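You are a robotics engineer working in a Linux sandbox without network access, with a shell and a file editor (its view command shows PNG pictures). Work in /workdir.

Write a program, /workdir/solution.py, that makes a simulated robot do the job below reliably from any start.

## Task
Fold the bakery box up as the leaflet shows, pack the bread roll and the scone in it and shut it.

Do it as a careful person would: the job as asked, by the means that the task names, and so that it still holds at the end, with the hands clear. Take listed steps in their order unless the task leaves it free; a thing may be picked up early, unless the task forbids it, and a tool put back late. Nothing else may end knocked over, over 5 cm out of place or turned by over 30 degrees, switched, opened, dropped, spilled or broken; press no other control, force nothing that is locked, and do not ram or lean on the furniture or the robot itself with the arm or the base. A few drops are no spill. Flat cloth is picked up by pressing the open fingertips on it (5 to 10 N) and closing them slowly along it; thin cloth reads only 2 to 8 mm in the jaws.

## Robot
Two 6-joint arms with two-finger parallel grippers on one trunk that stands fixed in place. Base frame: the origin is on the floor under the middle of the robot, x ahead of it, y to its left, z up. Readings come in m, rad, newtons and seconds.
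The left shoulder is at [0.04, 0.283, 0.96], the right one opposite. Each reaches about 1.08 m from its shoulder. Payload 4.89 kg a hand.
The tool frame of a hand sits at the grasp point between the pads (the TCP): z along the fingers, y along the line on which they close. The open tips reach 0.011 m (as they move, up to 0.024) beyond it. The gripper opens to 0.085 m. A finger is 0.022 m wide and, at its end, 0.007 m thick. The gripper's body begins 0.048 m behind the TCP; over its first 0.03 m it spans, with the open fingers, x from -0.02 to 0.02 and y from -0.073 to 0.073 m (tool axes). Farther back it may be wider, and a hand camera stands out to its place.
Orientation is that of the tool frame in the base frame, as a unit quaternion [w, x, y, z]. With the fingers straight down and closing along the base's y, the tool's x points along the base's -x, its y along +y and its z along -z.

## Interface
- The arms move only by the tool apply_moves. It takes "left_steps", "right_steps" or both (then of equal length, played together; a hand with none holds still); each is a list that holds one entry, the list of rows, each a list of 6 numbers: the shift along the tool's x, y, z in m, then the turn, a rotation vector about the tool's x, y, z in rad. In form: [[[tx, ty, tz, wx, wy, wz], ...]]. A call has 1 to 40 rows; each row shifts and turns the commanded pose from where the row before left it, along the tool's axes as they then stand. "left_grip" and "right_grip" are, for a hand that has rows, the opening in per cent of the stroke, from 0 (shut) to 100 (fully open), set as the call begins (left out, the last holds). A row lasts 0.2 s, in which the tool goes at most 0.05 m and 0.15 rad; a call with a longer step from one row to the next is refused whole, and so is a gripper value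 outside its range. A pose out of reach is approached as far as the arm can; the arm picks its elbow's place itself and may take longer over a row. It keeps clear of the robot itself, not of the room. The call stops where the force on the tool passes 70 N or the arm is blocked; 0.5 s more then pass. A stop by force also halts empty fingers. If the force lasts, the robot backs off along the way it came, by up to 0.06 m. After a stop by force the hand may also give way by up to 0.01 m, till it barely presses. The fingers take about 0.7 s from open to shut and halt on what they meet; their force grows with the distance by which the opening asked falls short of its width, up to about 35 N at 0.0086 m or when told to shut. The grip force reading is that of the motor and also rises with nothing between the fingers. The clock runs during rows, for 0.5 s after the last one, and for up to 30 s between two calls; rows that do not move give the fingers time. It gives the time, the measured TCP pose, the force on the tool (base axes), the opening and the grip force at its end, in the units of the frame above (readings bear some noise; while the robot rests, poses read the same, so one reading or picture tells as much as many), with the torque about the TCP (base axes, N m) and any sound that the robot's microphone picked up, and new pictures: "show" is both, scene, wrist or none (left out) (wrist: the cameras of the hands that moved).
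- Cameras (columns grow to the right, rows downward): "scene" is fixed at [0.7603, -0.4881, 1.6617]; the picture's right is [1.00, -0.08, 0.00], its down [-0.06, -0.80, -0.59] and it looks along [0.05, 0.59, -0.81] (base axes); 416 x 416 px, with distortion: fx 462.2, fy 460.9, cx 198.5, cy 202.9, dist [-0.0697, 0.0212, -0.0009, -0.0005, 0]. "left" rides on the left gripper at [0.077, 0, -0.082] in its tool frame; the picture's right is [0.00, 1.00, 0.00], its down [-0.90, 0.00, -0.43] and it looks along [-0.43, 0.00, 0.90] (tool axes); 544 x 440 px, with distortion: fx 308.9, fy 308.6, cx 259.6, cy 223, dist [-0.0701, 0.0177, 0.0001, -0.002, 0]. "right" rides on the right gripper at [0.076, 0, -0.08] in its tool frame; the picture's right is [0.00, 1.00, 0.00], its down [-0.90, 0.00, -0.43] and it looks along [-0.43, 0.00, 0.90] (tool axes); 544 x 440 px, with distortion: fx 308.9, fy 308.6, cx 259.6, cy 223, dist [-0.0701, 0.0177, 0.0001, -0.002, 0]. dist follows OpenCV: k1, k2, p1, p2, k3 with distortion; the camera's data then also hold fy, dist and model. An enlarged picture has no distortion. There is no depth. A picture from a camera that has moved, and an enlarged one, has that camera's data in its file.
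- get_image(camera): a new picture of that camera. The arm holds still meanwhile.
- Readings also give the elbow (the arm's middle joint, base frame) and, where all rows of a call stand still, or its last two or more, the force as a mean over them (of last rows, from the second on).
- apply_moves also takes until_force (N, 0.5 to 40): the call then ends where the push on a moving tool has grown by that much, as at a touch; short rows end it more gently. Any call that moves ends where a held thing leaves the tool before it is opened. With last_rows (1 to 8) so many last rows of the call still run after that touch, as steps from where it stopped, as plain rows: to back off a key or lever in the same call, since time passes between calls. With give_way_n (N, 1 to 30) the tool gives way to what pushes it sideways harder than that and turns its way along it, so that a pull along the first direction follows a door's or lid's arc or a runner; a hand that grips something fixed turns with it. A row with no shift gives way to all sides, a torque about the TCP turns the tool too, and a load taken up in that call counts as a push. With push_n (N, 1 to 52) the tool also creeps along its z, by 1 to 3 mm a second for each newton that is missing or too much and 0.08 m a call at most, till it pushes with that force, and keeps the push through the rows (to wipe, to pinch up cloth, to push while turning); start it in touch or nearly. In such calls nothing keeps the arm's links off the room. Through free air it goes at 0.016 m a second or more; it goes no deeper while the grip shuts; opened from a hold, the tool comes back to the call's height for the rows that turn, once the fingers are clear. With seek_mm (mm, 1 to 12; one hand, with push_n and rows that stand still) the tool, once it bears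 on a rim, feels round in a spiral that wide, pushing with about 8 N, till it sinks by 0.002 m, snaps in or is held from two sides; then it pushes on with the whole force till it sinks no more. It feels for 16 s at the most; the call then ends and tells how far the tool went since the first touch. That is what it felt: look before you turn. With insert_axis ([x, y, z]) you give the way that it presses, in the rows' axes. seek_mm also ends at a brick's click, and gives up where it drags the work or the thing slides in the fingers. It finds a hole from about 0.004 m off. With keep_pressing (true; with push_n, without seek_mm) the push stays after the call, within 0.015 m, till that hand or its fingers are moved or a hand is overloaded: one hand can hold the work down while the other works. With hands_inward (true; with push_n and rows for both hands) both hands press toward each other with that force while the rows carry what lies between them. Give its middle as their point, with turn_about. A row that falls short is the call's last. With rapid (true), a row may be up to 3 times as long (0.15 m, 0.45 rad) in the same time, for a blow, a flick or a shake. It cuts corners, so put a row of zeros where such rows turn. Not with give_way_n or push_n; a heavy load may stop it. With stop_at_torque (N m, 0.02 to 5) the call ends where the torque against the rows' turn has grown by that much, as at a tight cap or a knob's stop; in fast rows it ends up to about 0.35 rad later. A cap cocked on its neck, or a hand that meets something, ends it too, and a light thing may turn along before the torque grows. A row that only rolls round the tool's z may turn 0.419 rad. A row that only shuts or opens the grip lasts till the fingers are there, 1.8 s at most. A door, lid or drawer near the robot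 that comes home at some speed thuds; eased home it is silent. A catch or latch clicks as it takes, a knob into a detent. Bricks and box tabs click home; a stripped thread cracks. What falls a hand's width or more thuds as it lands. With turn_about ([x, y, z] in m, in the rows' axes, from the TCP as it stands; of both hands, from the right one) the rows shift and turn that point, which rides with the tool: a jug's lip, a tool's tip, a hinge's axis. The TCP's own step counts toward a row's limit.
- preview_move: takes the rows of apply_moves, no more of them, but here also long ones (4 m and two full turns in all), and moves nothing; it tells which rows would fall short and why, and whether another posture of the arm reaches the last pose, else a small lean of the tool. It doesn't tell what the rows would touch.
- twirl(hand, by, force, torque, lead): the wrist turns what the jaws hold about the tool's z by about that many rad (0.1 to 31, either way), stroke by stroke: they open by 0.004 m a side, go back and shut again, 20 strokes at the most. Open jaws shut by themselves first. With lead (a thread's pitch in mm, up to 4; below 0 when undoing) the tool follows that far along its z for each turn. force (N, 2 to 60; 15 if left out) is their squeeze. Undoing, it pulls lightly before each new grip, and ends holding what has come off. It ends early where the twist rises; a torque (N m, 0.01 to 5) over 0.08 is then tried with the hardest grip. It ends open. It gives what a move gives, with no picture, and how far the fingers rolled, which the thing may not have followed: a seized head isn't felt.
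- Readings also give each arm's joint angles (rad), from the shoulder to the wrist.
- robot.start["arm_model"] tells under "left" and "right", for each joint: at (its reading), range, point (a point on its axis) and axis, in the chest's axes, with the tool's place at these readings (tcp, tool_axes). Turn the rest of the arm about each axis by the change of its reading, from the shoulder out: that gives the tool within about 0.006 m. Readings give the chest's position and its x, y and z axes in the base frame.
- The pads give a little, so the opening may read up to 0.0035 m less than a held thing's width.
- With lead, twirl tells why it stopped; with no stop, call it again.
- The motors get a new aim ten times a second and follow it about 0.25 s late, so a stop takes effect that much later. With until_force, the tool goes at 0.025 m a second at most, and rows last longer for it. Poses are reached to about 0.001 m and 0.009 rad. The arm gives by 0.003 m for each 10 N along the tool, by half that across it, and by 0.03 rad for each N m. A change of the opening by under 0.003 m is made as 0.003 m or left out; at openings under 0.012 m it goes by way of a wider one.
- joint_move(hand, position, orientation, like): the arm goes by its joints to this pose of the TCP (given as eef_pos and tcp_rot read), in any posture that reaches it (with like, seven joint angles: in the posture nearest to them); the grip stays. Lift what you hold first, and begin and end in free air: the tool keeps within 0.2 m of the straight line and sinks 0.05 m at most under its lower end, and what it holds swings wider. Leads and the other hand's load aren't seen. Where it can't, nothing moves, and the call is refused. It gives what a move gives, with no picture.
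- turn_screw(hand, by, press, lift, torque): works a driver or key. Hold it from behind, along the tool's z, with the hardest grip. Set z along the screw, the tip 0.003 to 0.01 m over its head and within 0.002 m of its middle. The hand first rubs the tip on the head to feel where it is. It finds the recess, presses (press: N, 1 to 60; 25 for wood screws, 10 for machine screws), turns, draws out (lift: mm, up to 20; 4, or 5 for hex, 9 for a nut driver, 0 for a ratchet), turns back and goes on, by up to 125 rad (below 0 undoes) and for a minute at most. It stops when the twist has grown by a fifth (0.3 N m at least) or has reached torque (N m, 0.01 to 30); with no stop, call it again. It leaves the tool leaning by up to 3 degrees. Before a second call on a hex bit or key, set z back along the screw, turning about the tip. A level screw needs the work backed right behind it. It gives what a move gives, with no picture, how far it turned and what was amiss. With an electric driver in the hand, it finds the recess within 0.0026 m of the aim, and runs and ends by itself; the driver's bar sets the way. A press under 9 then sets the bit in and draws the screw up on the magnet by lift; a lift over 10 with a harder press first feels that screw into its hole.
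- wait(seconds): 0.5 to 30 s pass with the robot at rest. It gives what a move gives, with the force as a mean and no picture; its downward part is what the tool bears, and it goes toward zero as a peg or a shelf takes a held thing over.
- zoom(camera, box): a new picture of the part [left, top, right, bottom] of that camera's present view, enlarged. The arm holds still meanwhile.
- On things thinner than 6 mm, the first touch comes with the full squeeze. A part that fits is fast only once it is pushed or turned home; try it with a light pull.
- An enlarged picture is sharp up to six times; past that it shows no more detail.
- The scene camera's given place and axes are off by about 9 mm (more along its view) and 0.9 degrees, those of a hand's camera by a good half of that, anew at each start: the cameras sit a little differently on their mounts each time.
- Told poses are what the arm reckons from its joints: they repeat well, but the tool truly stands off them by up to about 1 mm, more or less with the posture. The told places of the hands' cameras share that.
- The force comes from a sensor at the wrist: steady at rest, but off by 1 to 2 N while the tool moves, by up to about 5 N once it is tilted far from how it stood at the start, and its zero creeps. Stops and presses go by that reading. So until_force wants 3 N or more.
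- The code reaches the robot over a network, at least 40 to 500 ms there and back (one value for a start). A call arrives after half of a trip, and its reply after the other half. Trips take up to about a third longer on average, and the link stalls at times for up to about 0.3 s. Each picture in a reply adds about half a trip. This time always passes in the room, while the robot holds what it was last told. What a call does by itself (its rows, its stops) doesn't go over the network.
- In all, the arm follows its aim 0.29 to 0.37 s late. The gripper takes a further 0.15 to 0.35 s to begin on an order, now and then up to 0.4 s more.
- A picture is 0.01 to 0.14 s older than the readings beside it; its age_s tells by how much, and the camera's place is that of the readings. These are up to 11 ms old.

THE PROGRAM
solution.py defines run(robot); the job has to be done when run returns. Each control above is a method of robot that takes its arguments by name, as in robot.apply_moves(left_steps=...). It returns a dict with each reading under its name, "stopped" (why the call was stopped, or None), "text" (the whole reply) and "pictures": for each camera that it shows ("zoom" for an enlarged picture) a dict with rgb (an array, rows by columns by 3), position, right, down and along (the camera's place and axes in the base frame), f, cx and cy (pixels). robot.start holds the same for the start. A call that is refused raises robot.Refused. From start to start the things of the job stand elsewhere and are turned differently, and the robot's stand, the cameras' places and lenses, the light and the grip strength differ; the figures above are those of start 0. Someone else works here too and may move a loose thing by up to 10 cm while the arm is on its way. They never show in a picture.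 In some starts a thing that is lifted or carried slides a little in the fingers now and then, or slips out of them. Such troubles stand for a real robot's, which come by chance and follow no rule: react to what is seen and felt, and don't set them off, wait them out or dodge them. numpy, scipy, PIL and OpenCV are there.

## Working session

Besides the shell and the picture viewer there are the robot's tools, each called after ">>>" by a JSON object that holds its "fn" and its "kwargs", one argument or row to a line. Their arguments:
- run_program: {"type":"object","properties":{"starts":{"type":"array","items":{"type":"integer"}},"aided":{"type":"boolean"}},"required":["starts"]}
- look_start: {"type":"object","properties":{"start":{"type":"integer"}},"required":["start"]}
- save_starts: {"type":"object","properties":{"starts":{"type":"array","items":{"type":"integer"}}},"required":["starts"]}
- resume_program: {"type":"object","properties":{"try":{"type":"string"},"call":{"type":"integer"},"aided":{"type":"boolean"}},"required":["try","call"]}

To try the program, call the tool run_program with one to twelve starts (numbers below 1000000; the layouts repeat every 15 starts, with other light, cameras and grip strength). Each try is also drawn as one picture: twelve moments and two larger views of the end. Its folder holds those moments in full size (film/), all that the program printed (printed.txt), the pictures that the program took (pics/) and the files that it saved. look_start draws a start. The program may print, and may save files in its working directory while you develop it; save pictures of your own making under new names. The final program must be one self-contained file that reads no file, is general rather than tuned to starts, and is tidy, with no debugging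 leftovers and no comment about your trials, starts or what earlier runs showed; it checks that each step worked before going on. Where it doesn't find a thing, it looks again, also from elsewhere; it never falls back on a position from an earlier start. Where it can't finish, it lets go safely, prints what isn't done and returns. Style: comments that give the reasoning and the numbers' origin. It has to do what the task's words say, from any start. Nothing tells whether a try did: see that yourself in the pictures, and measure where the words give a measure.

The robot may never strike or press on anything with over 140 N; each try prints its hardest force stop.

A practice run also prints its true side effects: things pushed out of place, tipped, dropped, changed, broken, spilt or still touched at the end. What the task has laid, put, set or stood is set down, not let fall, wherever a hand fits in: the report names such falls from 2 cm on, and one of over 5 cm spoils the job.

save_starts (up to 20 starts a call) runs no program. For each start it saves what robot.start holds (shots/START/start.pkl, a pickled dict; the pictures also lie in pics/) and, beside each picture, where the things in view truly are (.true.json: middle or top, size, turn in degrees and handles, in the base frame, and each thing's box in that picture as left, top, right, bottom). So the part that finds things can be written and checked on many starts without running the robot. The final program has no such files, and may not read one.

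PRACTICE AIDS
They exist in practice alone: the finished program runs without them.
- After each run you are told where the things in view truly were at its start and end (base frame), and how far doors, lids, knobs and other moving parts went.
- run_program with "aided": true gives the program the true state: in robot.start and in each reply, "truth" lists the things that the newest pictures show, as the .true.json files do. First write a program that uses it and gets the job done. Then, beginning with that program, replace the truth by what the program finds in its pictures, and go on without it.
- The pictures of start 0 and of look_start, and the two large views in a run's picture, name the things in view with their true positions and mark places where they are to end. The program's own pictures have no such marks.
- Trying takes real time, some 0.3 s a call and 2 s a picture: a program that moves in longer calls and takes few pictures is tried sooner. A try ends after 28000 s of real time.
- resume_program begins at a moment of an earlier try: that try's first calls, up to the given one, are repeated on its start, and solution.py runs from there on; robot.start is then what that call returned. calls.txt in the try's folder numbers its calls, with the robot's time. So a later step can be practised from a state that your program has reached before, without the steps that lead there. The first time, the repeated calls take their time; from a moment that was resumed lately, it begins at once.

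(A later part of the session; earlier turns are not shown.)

View /tmp/m225.png

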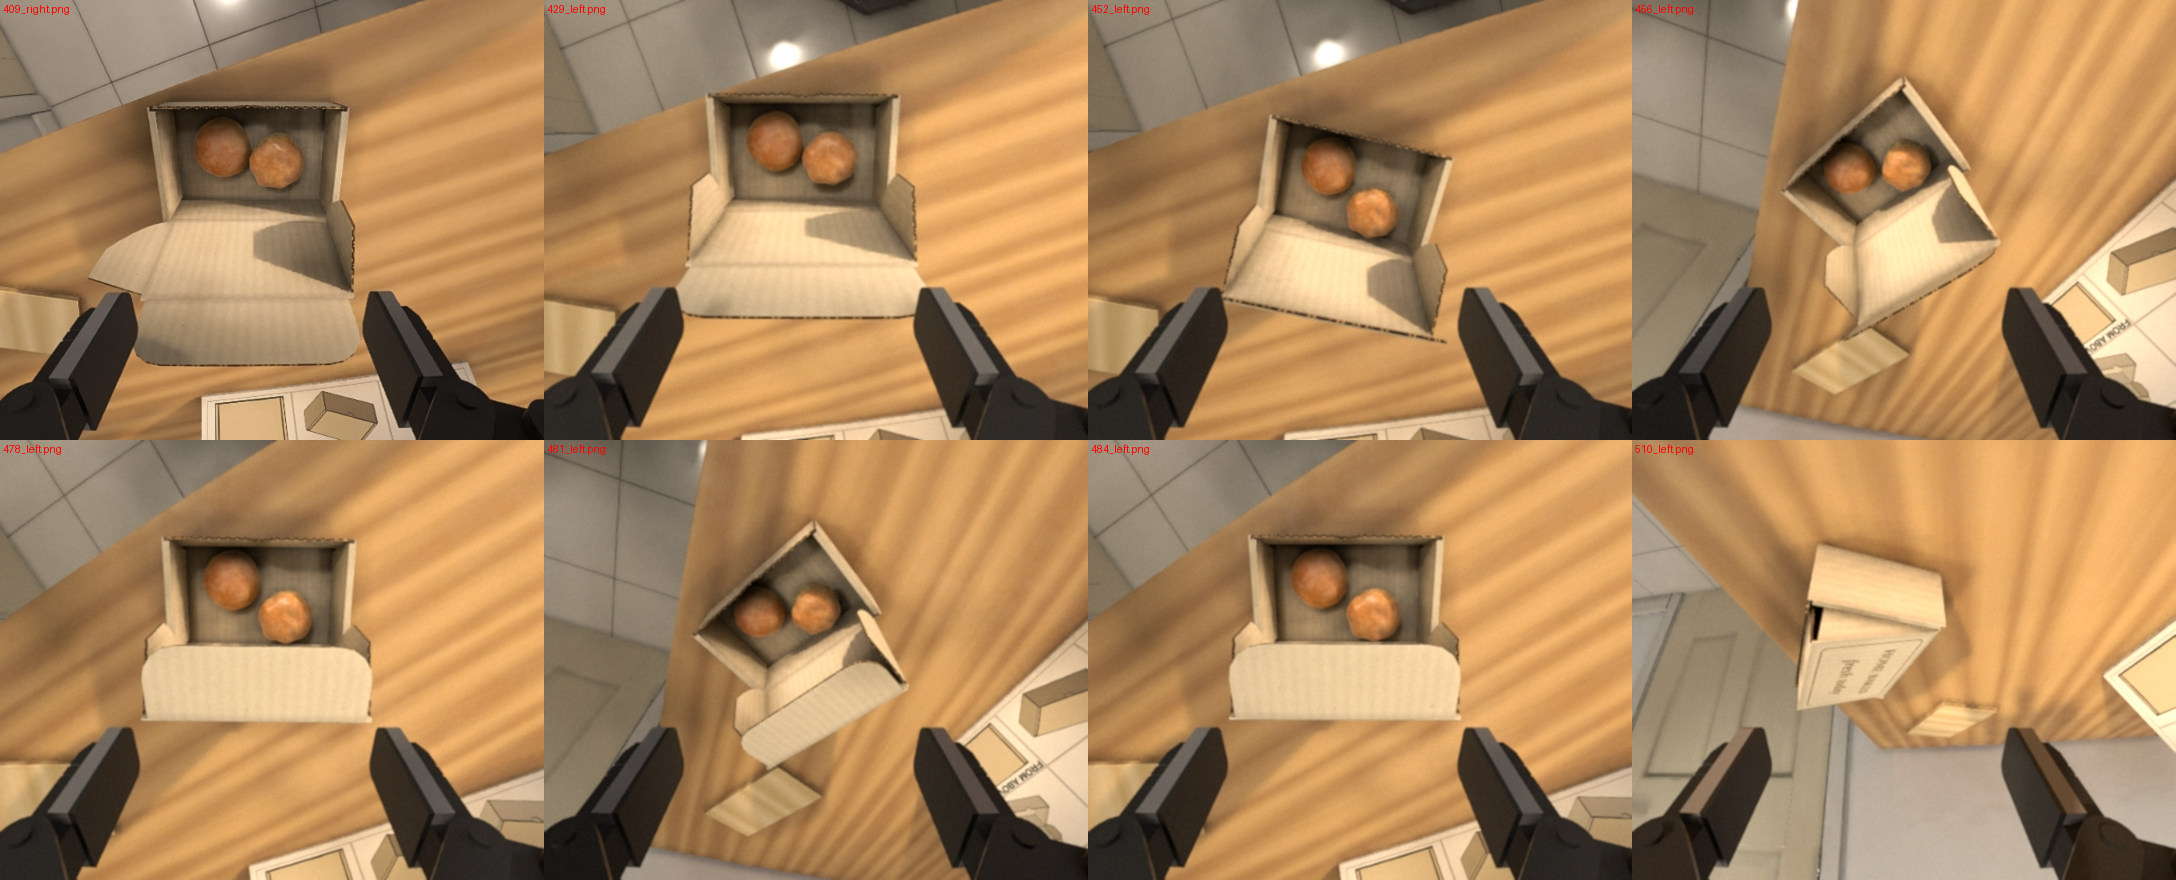

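View /workdir/runs/073_start225/film.png

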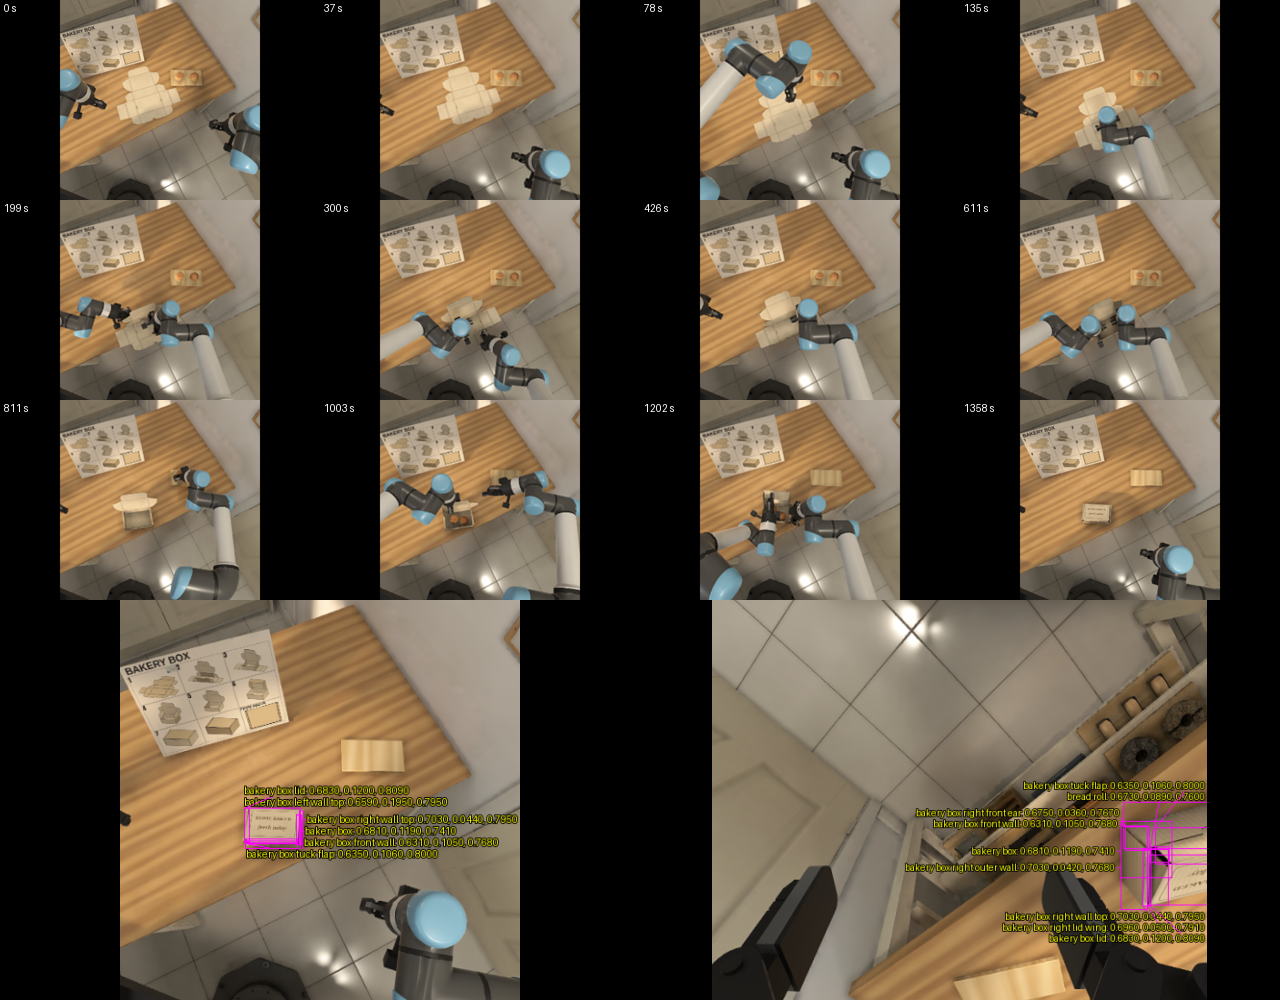

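```bash
cd /workdir; ls; wc -l src/*.py solution.py; diff solution.py final_073.py && echo same
```

```text
dev
final_058.py
final_070.py
final_073.py
mk.sh
pics
runs
shots
solution.py
src
start0
tools
   182 src/a_geometry.py
   181 src/b_robot.py
   346 src/c_vision.py
   222 src/d_poses.py
   865 src/e_job.py
    10 src/f_run.py
  1806 solution.py
  3612 total
same
```

```bash
cd /workdir; cat src/e_job.py
```

```text
# ---------------------------------------------------------------------- the job

class Job:
    def __init__(self, robot):
        self.hands = Hands(robot)
        self.mounts = {hand: np.eye(4) for hand in NAME}  # true camera poses against the told ones
        self.angles = {}     # the creases, as last seen or expected
        self.edge = None     # the table's front edge, and the view that it is taken from
        self.edge_view = None
        self.walls = []      # planes that the arms keep behind
        self.pastries = []   # where those that aren't packed were last seen, in the base frame
        self.packed = []     # where the others lie, in the box's frame
        self.carrier = None  # the hand that holds a pastry
        self.clicked = set()  # the sides whose tabs have gone home
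        self.closings = Counter()  # how often each side has been pinched shut
        self.table_felt = False
        self.rim_force = 0   # with which a hand took hold of the box's rim
        self.pressed_home = False  # the lid, since the last tuck
        self.lead = RIGHT    # the hand that takes the first part in a stage
        self.stand = None    # the blank's place for folding, in the edge's frame
        self.berth = None    # the box's place for packing and shutting

    @property
    def box(self):
        return self.hands.frame

    def strain(self, hand, T):
        return self.hands.arm[hand].strain(T, self.walls)

    # ------------------------------------------------------------------ looking

    def picture(self, hand):
        reply = self.hands.note(self.hands.robot.get_image(camera=NAME[hand]))
        return View(reply['pictures'][NAME[hand]], self.hands.opening(hand), self.mounts[hand])

    def look(self, hand, target, distance, headings, slants=(0, 10, 20, 30, 45), height=220):
        """A picture of a point of the base frame, from the first of these
        directions that the arm takes comfortably."""
        poses = [eye(target, distance, heading, slant) for slant in slants for heading in headings]
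        best = min(range(len(poses)), key=lambda i: self.strain(hand, poses[i]) + 0.5 * i / len(poses))
        self.hands.reach(hand, inv(self.box) @ poses[best], height, grip=85)
        self.hands.grip(hand, 85)
        return self.picture(hand)

    def look_at_box(self, hand, distance=340, turn=0, slants=(8, 18, 30, 40), aim=(0, 30, 0)):
        self.park(-hand)
        heading = yaw_of(self.box) + 90 + turn
        return self.look(hand, carry(self.box, aim), distance, (heading, heading + hand * 30), slants)

    def park(self, hand):
        """Out of the way, beside the box and above the open lid's wings."""
        x, y, z = self.box[:3, 3]
        spots = [pose((np.clip(x - 80, 440, 540), y - hand * aside, z + 250), axes(-Z, -X))
                 for aside in (340, 300, 260)]
        spot = min(spots, key=lambda spot: self.strain(hand, spot))
        if gap(spot, self.hands.told[hand])[0] > 60:
            self.hands.reach(hand, inv(self.box) @ spot, 220, grip=85)

    def survey(self):
        """Find the blank, the table and the pastries."""
        hands = self.hands
        # The hands start some 0.3 m above the work; from 0.15 m higher a camera takes in half the table.
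        level = np.mean([hands.told[hand][2, 3] for hand in NAME]) - 280
        for ahead in (650, 800, 500):
            hands.frame = flat_pose(ahead, 0, level, 0)
            views = [self.look(hand, np.array([ahead, -hand * 230, level]), 500, (0,), (10, 20, 30), 350)
                     for hand in NAME]
            score, box = max((search_card([view], {}, shift(hands.frame, z=z), 400, range(0, 360, 6))
                              for view in views for z in range(-100, 101, 25)), key=lambda found: found[0])
            if score > 0.33:
                break
        else:
            raise Trouble('the blank is nowhere to be seen')
        hands.frame, _ = fit(views, lambda x: (box @ flat_pose(*x), {}), np.array([20, 20, 30, 5]), WIDE_SPANS)
        self.find_table(views)
        self.search_pastries()

    def find_table(self, views):
        """Its front edge: roughly from the first views, then from right above it."""
        centre = self.box[:3, 3]
        edges = [find_edge(view, centre) for view in views] + [flat_pose(*centre - x * X, -90) for x in (150, 280)]
        self.walls = []
        for rough in [edge for edge in edges if edge is not None]:
            target = carry(rough, (carry(inv(rough), centre)[0], 120, 0))
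            hand = LEFT if target[1] > 0 else RIGHT
            self.park(-hand)
            view = self.look(hand, target, 400, yaw_of(rough) + 90 + np.array([0, 30, -30, 60, -60]), (8, 13))
            self.edge, self.edge_view = find_edge(view, centre), view
            if self.edge is not None and carry(inv(self.edge), view.camera[:3, 3])[1] > 0:
                break
        else:
            raise Trouble("the table's edge is not to be seen")
        # A wall may stand at either end of the table, unless the robot itself is there.
        for side, end in zip((LEFT, RIGHT), table_ends(views + [view], self.edge)):
            normal = side * self.edge[:3, 0]
            offset = normal @ carry(self.edge, end * X)
            if offset > normal @ self.hands.arm[side].points[0] + 100:
                self.walls.append((normal, offset))

    def search_pastries(self):
        """Their rough places; the table is searched till both are accounted for."""
        middle = carry(inv(self.edge), self.box[:3, 3])[0]
        spots = [(RIGHT, 330, 220), (LEFT, -330, 220), (RIGHT, 200, 380), (LEFT, -200, 380), (RIGHT, 150, 100)]
        for hand, along, depth in spots:
            target = carry(self.edge, (middle + along, depth, 30))
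            self.park(-hand)
            view = self.look(hand, target, 420, (yaw_of(self.edge) + 90, 0), (10, 25, 35, 45))
            for place in find_pastries(view, target, 330):
                on_table = 10 < carry(inv(self.edge), place)[1] < 500
                known = self.pastries + [carry(self.box, spot) for spot in self.packed]
                if on_table and len(known) < 2 and all(np.linalg.norm(place - other) > 45 for other in known):
                    self.pastries.append(place)
            if len(self.pastries + self.packed) == 2:
                return
        raise Trouble('the two pastries are not to be seen')

    def locate(self, view, moved=()):
        """Take the box's pose and its creases' angles from a view, if it shows them."""
        kinds = ['front ear', 'back ear', 'top', 'inner'] + (['outer'] if self.lid_down() else [])
        square = [name for side in self.clicked for name in (*UPRIGHT, *[(kind, side) for kind in kinds])]
        guess = {**self.angles, **dict.fromkeys(square, 89.5)}
        guesses = [(guess, moved)]
        if self.lid_down() and 'lid' in moved:
            # A lid whose flap has missed springs back to 55 degrees. One whose flap
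            # is in stays where it is, and the front wall sets the flap's angle.
            guesses = [({**guess, 'lid': 55, 'flap': 52}, moved)] + [
                ({**guess, 'lid': lid, 'flap': 144 - 0.6 * lid}, ()) for lid in (66, 74, 82, 90)]

        def readings(box, guess, moved):
            return [read_box(view, start, guess, moved, square) for start in likely_poses(view, box, guess)]

        found = [reading for guess in guesses for reading in readings(self.box, *guess)]
        if max(share for *_, share in found) < 0.78:  # it may be further off than that search reaches
            for guess, moved in guesses:
                score, rough = search_card([view], guess, self.box, 130, range(-60, 61, 4))
                found += readings(rough, guess, moved)
                # A flat blank's silhouette is proof enough, which helps till the cameras are calibrated.
                if not guess and score > 0.33:
                    found.append((rough, guess, 0.58))
        box, angles, share = max(found, key=lambda reading: reading[2])
        # A shut box has so plain an outline that other things easily bear out 0.6 of it.
        if share < (0.7 if angles.get('lid', 0) > 62 else 0.58):
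            return False
        self.hands.frame, self.angles = box, angles
        return True

    def check(self, hand, *moved):
        """Look at the box after the creases `moved` were worked on. Where it isn't made out,
        or one of them seems to have failed, a view from elsewhere decides."""
        sights = [(hand,), (hand, 380, hand * 40, (25, 35, 15)), (-hand, 440, 0, (25, 35, 15))]
        if self.lid_down():  # from above, a lid that is ajar looks like a shut one
            sights = [(side, 340, side * 70, (55, 45, 35)) for side in (hand, -hand)] + sights[1:2]
        expected, view = self.angles, self.look_at_box(*sights[0])
        located = self.locate(view, moved)
        if located and all(abs(self.angles[name] - expected[name]) < 15 for name in moved if name in expected):
            return view
        first, self.angles = self.angles, expected
        for sight in sights[1:]:
            other = self.look_at_box(*sight)
            if self.locate(other, moved):
                return other
        if not located:
            raise Trouble('the box is not to be made out')
        self.angles = first
        return view

    def calibrate(self):
        """The cameras sit some 5 mm and 0.5 degrees off their told poses, which is 10 mm on
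        the table. Views of the flat blank from three sides only agree once that is undone."""
        views = {}
        for hand in (LEFT, RIGHT):
            views[hand] = []
            for turn, distance in ((-65, 400), (65, 400), (0, 330)):
                views[hand].append(self.look_at_box(hand, distance, turn, (5, 15, 25, 35), (0, 70, 0)))
        self.locate(views[RIGHT][-1])
        box = self.box

        def model(x):
            for hand, error in zip(NAME, x[3:].reshape(2, 6)):
                self.mounts[hand][:] = pose(error[:3], cv2.Rodrigues(error[3:] * DEG)[0])
            return box @ flat_pose(x[0], x[1], 0, x[2]), {}

        scales = np.array([15, 15, 2] + [5, 5, 5, 0.6, 0.6, 0.6] * 2)
        self.hands.frame, _ = fit(views[LEFT] + views[RIGHT], model, scales, WIDE_SPANS)
        edge = find_edge(self.edge_view, self.box[:3, 3])
        if edge is not None:
            self.edge = edge

    # ----------------------------------------------------------- moving the box

    def room(self, box):
        """How far the card keeps from the pastries' board, whose corners lie 75 mm from them."""
        points = rim(box, self.angles)[:, None, :2]
        return np.linalg.norm(points - np.array(self.pastries)[:, :2], axis=2).min() - 75

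    def choose_place(self, reach, leads, stands):
        """Where the arms take a stage's poses best: the place in the edge's frame, with
        one of the given (depth, turn), and which hand is to lead."""
        here = carry(inv(self.edge), self.box[:3, 3])[0]
        poses = {lead: reach(lead) for lead in leads}

        def cost(choice):
            box = self.edge @ choice[0]
            distance, turn = gap(box, self.box)
            return (sum(self.strain(hand, box @ T) for hand, T in poses[choice[1]])
                    + max(0, 1 - self.room(box) / 40) ** 2 + distance / 2000 + turn / 200)

        def best(middle, offsets):
            return min(((flat_pose(middle + along, depth, 0, turn), lead)
                        for along in offsets for depth, turn in stands for lead in leads), key=cost)

        return best(best(here, range(-180, 181, 90))[0][0, 3], (0, -25, 25, -50, 50))

    def drag_path(self, goal):
        """Poses of the box on its way to the goal: by way of a point that keeps it off
        the board, and without swinging it further back, where the leaflet stands."""
        def depth(box):
            return carry(inv(self.edge), rim(box, self.angles))[:, 1].max()

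        def leg(start, end):
            # Two fingertips turn the box only while it slides, by a degree in 4 mm. Where
            # the way is too short for that, they go round small circles as well.
            distance, angle = gap(start, end)
            laps = np.ceil(4 * angle / (2 * np.pi * 12)) if distance < 4 * angle - 4 else 0
            return [pose(self.edge[:3, :3] @ (12 * Y - rot(Z, 360 * laps * t) @ (12 * Y))) @ blend(start, end, t)
                    for t in np.linspace(0, 1, int(10 * laps or 6) + 1)[1:]]

        room, limit = min(15, self.room(self.box), self.room(goal)), max(depth(self.box), depth(goal))

        def cost(way):
            return (max(room - self.room(box) for box in way) + max(depth(box) - limit for box in way) / 2
                    + sum(gap(*step)[0] for step in zip([self.box] + way, way)) / 50)

        vias = [pose(blend(self.box, goal, moved)[:3, 3] + aside * self.edge[:3, 0],
                     blend(self.box, goal, turned)[:3, :3])
                for moved in (0.5, 0, 1) for turned in (0.5, 0, 1) for aside in (0, -50, 50)]
        return min([leg(self.box, goal)] + [leg(self.box, via) + leg(via, goal) for via in vias], key=cost)

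    def drag(self, goal):
        """Two fingertips press on the floor with about 15 N, which holds better
        on card than card does on the table, and slide the box."""
        hands, flat = self.hands, not self.angles
        opening, spot = (76, 10 * Y) if flat else (56, -8 * Y)
        # The tips lose about 6 % of the way and a quarter of the turn by slipping.
        wanted = inv(self.box) @ goal
        beyond = flat_pose(*1.06 * wanted[:3, 3], 1.3 * yaw_of(wanted) + np.clip(yaw_of(wanted), -0.7, 0.7))
        moves = [inv(self.box) @ box for box in self.drag_path(self.box @ beyond)]
        grips = [(hand, tip(spot + CARD * Z, rot(Z, turn) @ DOWN, opening))
                 for turn in ((0, 180) if flat else (0,)) for hand in (RIGHT, LEFT)]
        hand, press = min(grips, key=lambda grip: round(sum(
            self.strain(grip[0], shift(self.box @ move @ grip[1], z=z))
            for move in (np.eye(4), moves[len(moves) // 2], moves[-1]) for z in (0, 140)), 1))
        self.park(-hand)
        hands.reach(hand, shift(press, z=90), 150, grip=opening)
        if not self.table_felt:
            self.feel_table(hand, press)
        press = shift(press, z=-6)
        hands.go(hand, shift(press, z=12), step=25)
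        hands.go(hand, press, step=5, rest=1)
        hands.go(hand, *[move @ press for move in moves], step=10, turn=2.5, rest=1)
        hands.go(hand, shift(moves[-1] @ press, z=20), step=10)
        hands.frame = self.box @ wanted
        return hand

    def feel_down(self, hand, start, depth):
        """Lower the hand till it touches. Returns the tool's pose at which the touch begins."""
        hands = self.hands
        hands.go(hand, start, step=25, rest=3)
        free = hands.force(hand)[2]
        if hands.go(hand, shift(start, z=-depth), step=2.5, until=3):
            return None
        hands.go(hand, shift(hands.aim(hand), z=-1), rest=3)
< truncated lines 275-580 >
...9) + self.nip(hand, 50.8) < 1:
            self.nip(hand, 47.7)
        return True

    def nip(self, hand, opening):
        """Close the jaws to `opening` and return their force there."""
        self.hands.grip(hand, opening, carrying=True)
        return self.steady_squeeze(hand)

    def steady_squeeze(self, hand):
        forces = []
        for _ in range(4):
            self.hands.wait(0.5)
            forces.append(self.hands.squeeze(hand))
        return np.mean(forces[1:])  # on a thing that they touch, the jaws may first open and close anew

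    def convey(self, hand, goal, step):
        """Move with a pastry; False if it leaves the fingers. The robot also stops when it only
        slides a little, but then the jaws still press with 0.5 N or more, and empty ones with 0.1."""
        for _ in range(4):
            if self.hands.travel(hand, goal, step=step, carrying=True):
                return True
            if self.steady_squeeze(hand) < 0.3:
                break
        return False

    def bring_over(self, hand, spot):
        """Carry the pastry low to the box's side, and from there over the wall to `spot`.
        Returns False if it leaves the fingers on the way."""
        hands, (*_, turn) = self.hands, spot
        place, *others = carry(inv(self.box), self.pastries)
        gate = np.array([hand * 190, 20])  # beside the box and in front of the lid's wing
        passes_other = any((other - place)[:2] @ (gate - place[:2]) > 0 for other in others)
        height, path = (70 if passes_other else 36), []
        lifted = shift(hands.aim(hand), z=height - tips_height(hands.aim(hand)))
        if abs(place[0]) < 190 and place[1] > 55:
            path.append(shift(lifted, gate[0] - place[0]))
        if abs(place[0]) >= 190 or place[1] > 55:
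            path.append(holding(gate, height, turn))
        path += [shift((path or [lifted])[-1], z=OVER_WALL - height), holding(spot, OVER_WALL, turn)]
        return (self.convey(hand, lifted, 5) and self.steady_squeeze(hand) > 0.25
                and all(self.convey(hand, goal, 20) for goal in path))

    def set_down(self, hand):
        """Lower the pastry as far as the knuckles let it, and open the fingers a little."""
        hands = self.hands
        standing = shift(hands.aim(hand), z=SET_HEIGHT - tips_height(hands.aim(hand)))
        hands.go(hand, standing, step=4, until=3, carrying=True)
        hands.grip(hand, 60)
        self.carrier = None

    def packer(self):
        """The hand on whose side the next pastry lies."""
        return LEFT if self.pastries and carry(inv(self.box), self.pastries[0])[0] < -60 else RIGHT

    def pack(self):
        """Carry the nearest pastry into the box, and see what then lies in there."""
        hands, spot = self.hands, self.free_spot()
        if not self.pastries:
            self.search_pastries()
        self.pastries.sort(key=lambda place: np.linalg.norm(place - self.box[:3, 3]))
        hand, fallen = self.packer(), False
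        self.park(-hand)
        self.park(hand)  # the straight way from over the box would meet the lid
        if self.pick(hand):
            self.carrier = hand
            fallen = not self.bring_over(hand, spot)
            self.set_down(hand)  # even jaws that feel empty only open once they are down
            self.pastries = self.pastries[1:] + [np.r_[hands.measured(hand)[:2, 3], self.box[2, 3] + 22]]
        hands.go(hand, shift(hands.aim(hand), z=max(0, 90 - tips_height(hands.aim(hand)))), step=15)
        seen = list(filter(inside, self.pastries_in(self.check(hand), 20 * Z, 80)))[:2]
        # One that has fallen into the box is taken up again and set down properly.
        astray = [place for place in seen
                  if fallen and all(np.linalg.norm(place - other) > 30 for other in self.packed)]
        self.packed = [place for place in seen if not any(place is other for other in astray)]
        outside = [place for place in self.pastries if not inside(carry(inv(self.box), place))]
        self.pastries = ([carry(self.box, place) for place in astray] + outside)[:2 - len(self.packed)]

    # ---------------------------------------------------------- shutting the lid

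    def hold_lid(self, hand, outward):
        """The open fingers come down over the lid, which leans back, draw it upright
        and pinch it 20 mm below the flap's crease."""
        hands = self.hands

        def at(height, y):
            return astride_lid(hand, height, y, outward)

        hands.reach(hand, at(155, 35), 225, grip=80)
        hands.go(hand, at(120, 35), at(105, 25), step=25)
        hands.go(hand, at(105, -8), at(80, -8), grip=22, step=12)
        self.angles.update(LID_UP)
        hands.go(hand, at(80, 0), grip=0, rest=3)

    def fold_wing(self, hand):
        hands = self.hands
        self.park(hand)
        self.hold_lid(-hand, 25 if hand == self.lead else 0)
        entry = push(hand, 'wing', 0, LID_UP, clear=14)
        hands.reach(hand, shift(entry, hand * 40), 190, grip=0)
        hands.go(hand, entry, push(hand, 'wing', 0, LID_UP))
        self.swing(hand, 'wing', 0, 163, lambda angle: LID_UP)
        hands.wait(5)
        self.swing(hand, 'wing', 163, 70, lambda angle: LID_UP)
        self.angles['wing', hand] = 95
        hands.go(hand, back_off(hands.aim(hand), 70))
        hands.grip(-hand, 40)
        self.angles.update(lid=-11)
        hands.go(-hand, shift(hands.aim(-hand), z=80), step=25)
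        self.check(-hand, 'lid', ('wing', hand))

    def hold_rim(self, hand, overlap=7):
        """Hold the box down by a side wall, with about 15 N."""
        self.hands.reach(hand, shift(on_rim(hand, 30, overlap), hand * 25), 0, grip=RIM_OPENING)
        self.hands.go(hand, on_rim(hand, 4, overlap), step=15)
        self.hands.go(hand, on_rim(hand, -8, overlap), step=4, rest=1)
        self.rim_force = self.hands.force(hand)[2]
        self.assure_hold(hand)

    def assure_hold(self, hand):
        """Tips that miss the rim or slide down off it lose their force."""
        if self.hands.force(hand)[2] < max(5, 0.65 * self.rim_force):
            raise Trouble(f'the {NAME[hand]} hand has no hold on the box')

    def leave_rim(self, hand):
        self.hands.go(hand, back_off(self.hands.aim(hand), 60), step=10)

    def fold_flap(self):
        """The hand that holds the lid slides up onto the flap and turns it over. It is left
        at about 55 degrees: its spring against the front wall is what will keep the lid shut."""
        hands, hand = self.hands, self.lead
        self.park(-hand)
        self.hold_lid(hand, 0)
        self.hold_rim(-hand, 10)
        hands.grip(hand, 6)
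        hands.go(hand, astride_flap(hand, 0, 0), step=15)
        hands.go(hand, *[astride_flap(hand, -30 * t, 112 * t) for t in np.linspace(0, 1, 15)], rest=1)
        hands.wait(4)
        self.angles.update(flap=58, lid=-8)
        # Turning the fingers back with the flap would lift the box, so they open wide instead.
        hands.go(hand, back_off(hands.aim(hand), 12), grip=80, step=4, rest=3)
        hands.go(hand, back_off(hands.aim(hand), 50))
        self.leave_rim(-hand)
        self.check(hand, 'lid', 'flap')

    def lid_down(self):
        """Left to itself the lid leans back; only a tuck brings it forward."""
        return self.bent('lid', 18)

    def reopen(self, hand):
        """After a tuck that has missed, the lid stays half shut and has lost the spring
        that the next tuck bends the flap against. Bending it backward restores that."""
        hands = self.hands
        start = shift(before_flap(hand, self.angles['lid']), y=-20)
        hands.reach(hand, shift(start, z=60), 220, grip=0)
        self.hold_rim(-hand)
        hands.go(hand, start)
        hands.go(hand, *[before_flap(hand, lid) for lid in np.linspace(self.angles['lid'], -40, 16)], step=10)
        hands.wait(12)
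        hands.go(hand, *[before_flap(hand, lid) for lid in np.linspace(-40, 30, 8)], step=15)
        self.angles.update(lid=10, flap=50)
        hands.go(hand, shift(hands.aim(hand), 0, -15, 60))
        self.leave_rim(-hand)
        self.check(hand, 'lid', 'flap')
        if self.lid_down():
            raise Trouble('the lid is still half shut')

    def tuck(self, hand):
        """The front finger wipes the lid forward, slides over its crease and bends the flap to 120
        degrees. At 103 that would land on the front wall, and 1 mm in the box's place makes 2 degrees.
        Both fingers take lid and flap down till that is 14 mm in, then the front one lets go."""
        hands = self.hands
        hands.reach(hand, wiping(hand, 102, 215), 215, grip=TUCK_OPENING)
        self.hold_rim(-hand)
        hands.go(hand, wiping(hand, 102, 132))
        self.angles.update(lid=55, flap=52)  # should the tuck break off
        wipe = [[wiping(hand, y, z)] for y, z in ((60, 134), (40, 133), (20, 132), (2, 129), (-15, 126))]
        angles = np.r_[np.linspace((46, 60), (50, 120), 8), np.linspace((53, 120), (71, 120), 6)]
        stroke = [on_flap(hand, lid, flap) for lid, flap in angles]
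        # Without the hold, the wipe would drag the box toward the table's edge. So it goes by short legs.
        for leg in wipe + [[on_flap(hand, 46, 60)], stroke]:
            if not hands.go(hand, *leg, step=8 if leg is stroke else 10, carrying=True):
                raise Trouble('the box slips')
            self.assure_hold(-hand)
        if hands.squeeze(hand) > 7:  # the creases alone load the jaws with 2.5 N at the most
            raise Trouble('the flap has landed on the front wall')
        hands.go(hand, on_lid(hand, 72, 48, 10), on_lid(hand, 76, 43, 5), on_lid(hand, 82, 35, 2), step=6)
        self.leave_rim(-hand)  # before the wing's crease comes down beside its tips

    def shut(self):
        hands, hand = self.hands, self.lead
        self.pressed_home = False
        if self.bent('lid', 62) and self.bent('flap', 80):  # only inside the box does the flap stay so far bent
            hands.reach(hand, on_lid(hand, 65, 43, 6), 215, grip=TUCK_OPENING)
        else:
            self.locate(self.look_at_box(hand))  # a view from the side leaves the rim's place 5 mm in doubt
            if self.lid_down():
                self.reopen(hand)
            self.tuck(hand)
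        hands.go(hand, on_lid(hand, 82, 35, 2), on_lid(hand, 90, 28, -1), step=6, rest=1)
        # The longer the lid's crease is held, the less it springs.
        hands.go(hand, shift(hands.aim(hand), z=-3), rest=1)
        hands.wait(12)
        self.angles.update(lid=90, flap=90)
        self.pressed_home = True
        hands.go(hand, shift(hands.aim(hand), z=40), step=5, rest=3)
        self.check(hand, 'lid', 'flap')
        self.park(hand)

    def move_in(self):
        stands = [(75, 0), (100, 0)] + [(depth, side * turn) for depth, turn in ((85, 22), (92, 30), (120, 30))
                                        for side in NAME]
        self.berth, self.lead = self.choose_place(partial(lid_reach, self.packer()), (RIGHT, LEFT), stands)
        self.bring_to(self.berth, 22, 18)

    def at_berth(self):
        return self.berth is not None and self.lies_at(self.berth, 45, 45)

    def plan(self):
        """The steps in the leaflet's order: what each is to achieve, whether that is so
        by what was last seen, and how it is done. A step that has come undone, such as
        an ear that has sprung back, is thereby taken up again."""
        lead, body = self.lead, self.locked(LEFT) and self.locked(RIGHT)
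        found = self.edge is not None and self.pastries + self.packed
        flap = self.bent('flap', 33) or self.lid_down()
        steps = [('find the blank and the pastries', found, self.survey),
                 ("draw the blank to the table's edge", body or self.berth is not None or self.at_edge(), self.set_up),
                 ('fold the back wall up', self.bent('back', 62), self.back_wall),
                 ('fold the front wall up', self.bent('front', 62), self.front_wall)]
        steps += [(f'fold the {NAME[side]} ears in',
                   self.bent(('outer', side), 20) or all(self.bent(ear, 72) for ear in EARS if ear[1] == side),
                   partial(self.fold_ears, side)) for side in (lead, -lead)]
        steps += [(f'lock the {NAME[side]} side wall', self.locked(side), partial(self.fold_side, side))
                  for side in (-lead, lead)]
        return steps + [
            ('slide the box back onto the table', self.packed or self.at_berth(), self.move_in),
            ('pack one pastry', len(self.packed) > 0, self.pack),
            ('pack the other pastry', len(self.packed) > 1, self.pack),
            *[(f"fold the lid's {NAME[side]} wing in", self.bent(('wing', side), 86) or flap,
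               partial(self.fold_wing, side)) for side in (lead, -lead)],
            ('fold the tuck flap in', flap, self.fold_flap),
            ('shut the lid', self.pressed_home and self.bent('lid', 85) and self.bent('flap', 80), self.shut)]

    def retreat(self):
        """Let go of everything, draw the hands back along their fingers and raise them."""
        hands = self.hands
        for hand in sorted(NAME, key=lambda hand: hands.force(hand)[2]):  # the one that holds the box down goes last
            try:
                if self.carrier == hand:
                    self.set_down(hand)
                hands.grip(hand, min(85, hands.opening(hand) + 12))
                if hands.aim(hand)[2, 3] < 215:
                    hands.go(hand, back_off(hands.aim(hand), 50), step=10)
                    hands.rise(hand, 215)
            except (Trouble, hands.robot.Refused) as trouble:
                print(f'The {NAME[hand]} hand is not clear: {trouble}')

    def attempt(self, what, action):
        """Run a step; True if it runs to its end."""
        try:
            action()
            return True
        except Exception as trouble:  # whatever has gone wrong, the hands are to let go
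            print(f'Trouble at "{what}": {trouble}')
            self.retreat()
            return False

    def take_stock(self):
        if self.edge is not None:
            self.check(self.lead, *(('lid', 'flap') if self.lid_down() else self.angles))

    def work(self):
        """Take up the first step that isn't done, till there is none or one has had
        its ten tries. Returns what is left to do."""
        def to_do():
            return [(what, action) for what, done, action in self.plan() if not done]

        tries, left = Counter(), to_do()
        while left and tries[left[0][0]] < 10:
            what, action = left[0]
            tries[what] += 1
            # After a step that broke off, nothing about the box is known till it has been seen.
            if not any(self.attempt(what, action) for action in (action, self.take_stock, self.take_stock)):
                break
            left = to_do()
        return [what for what, _ in left]
```

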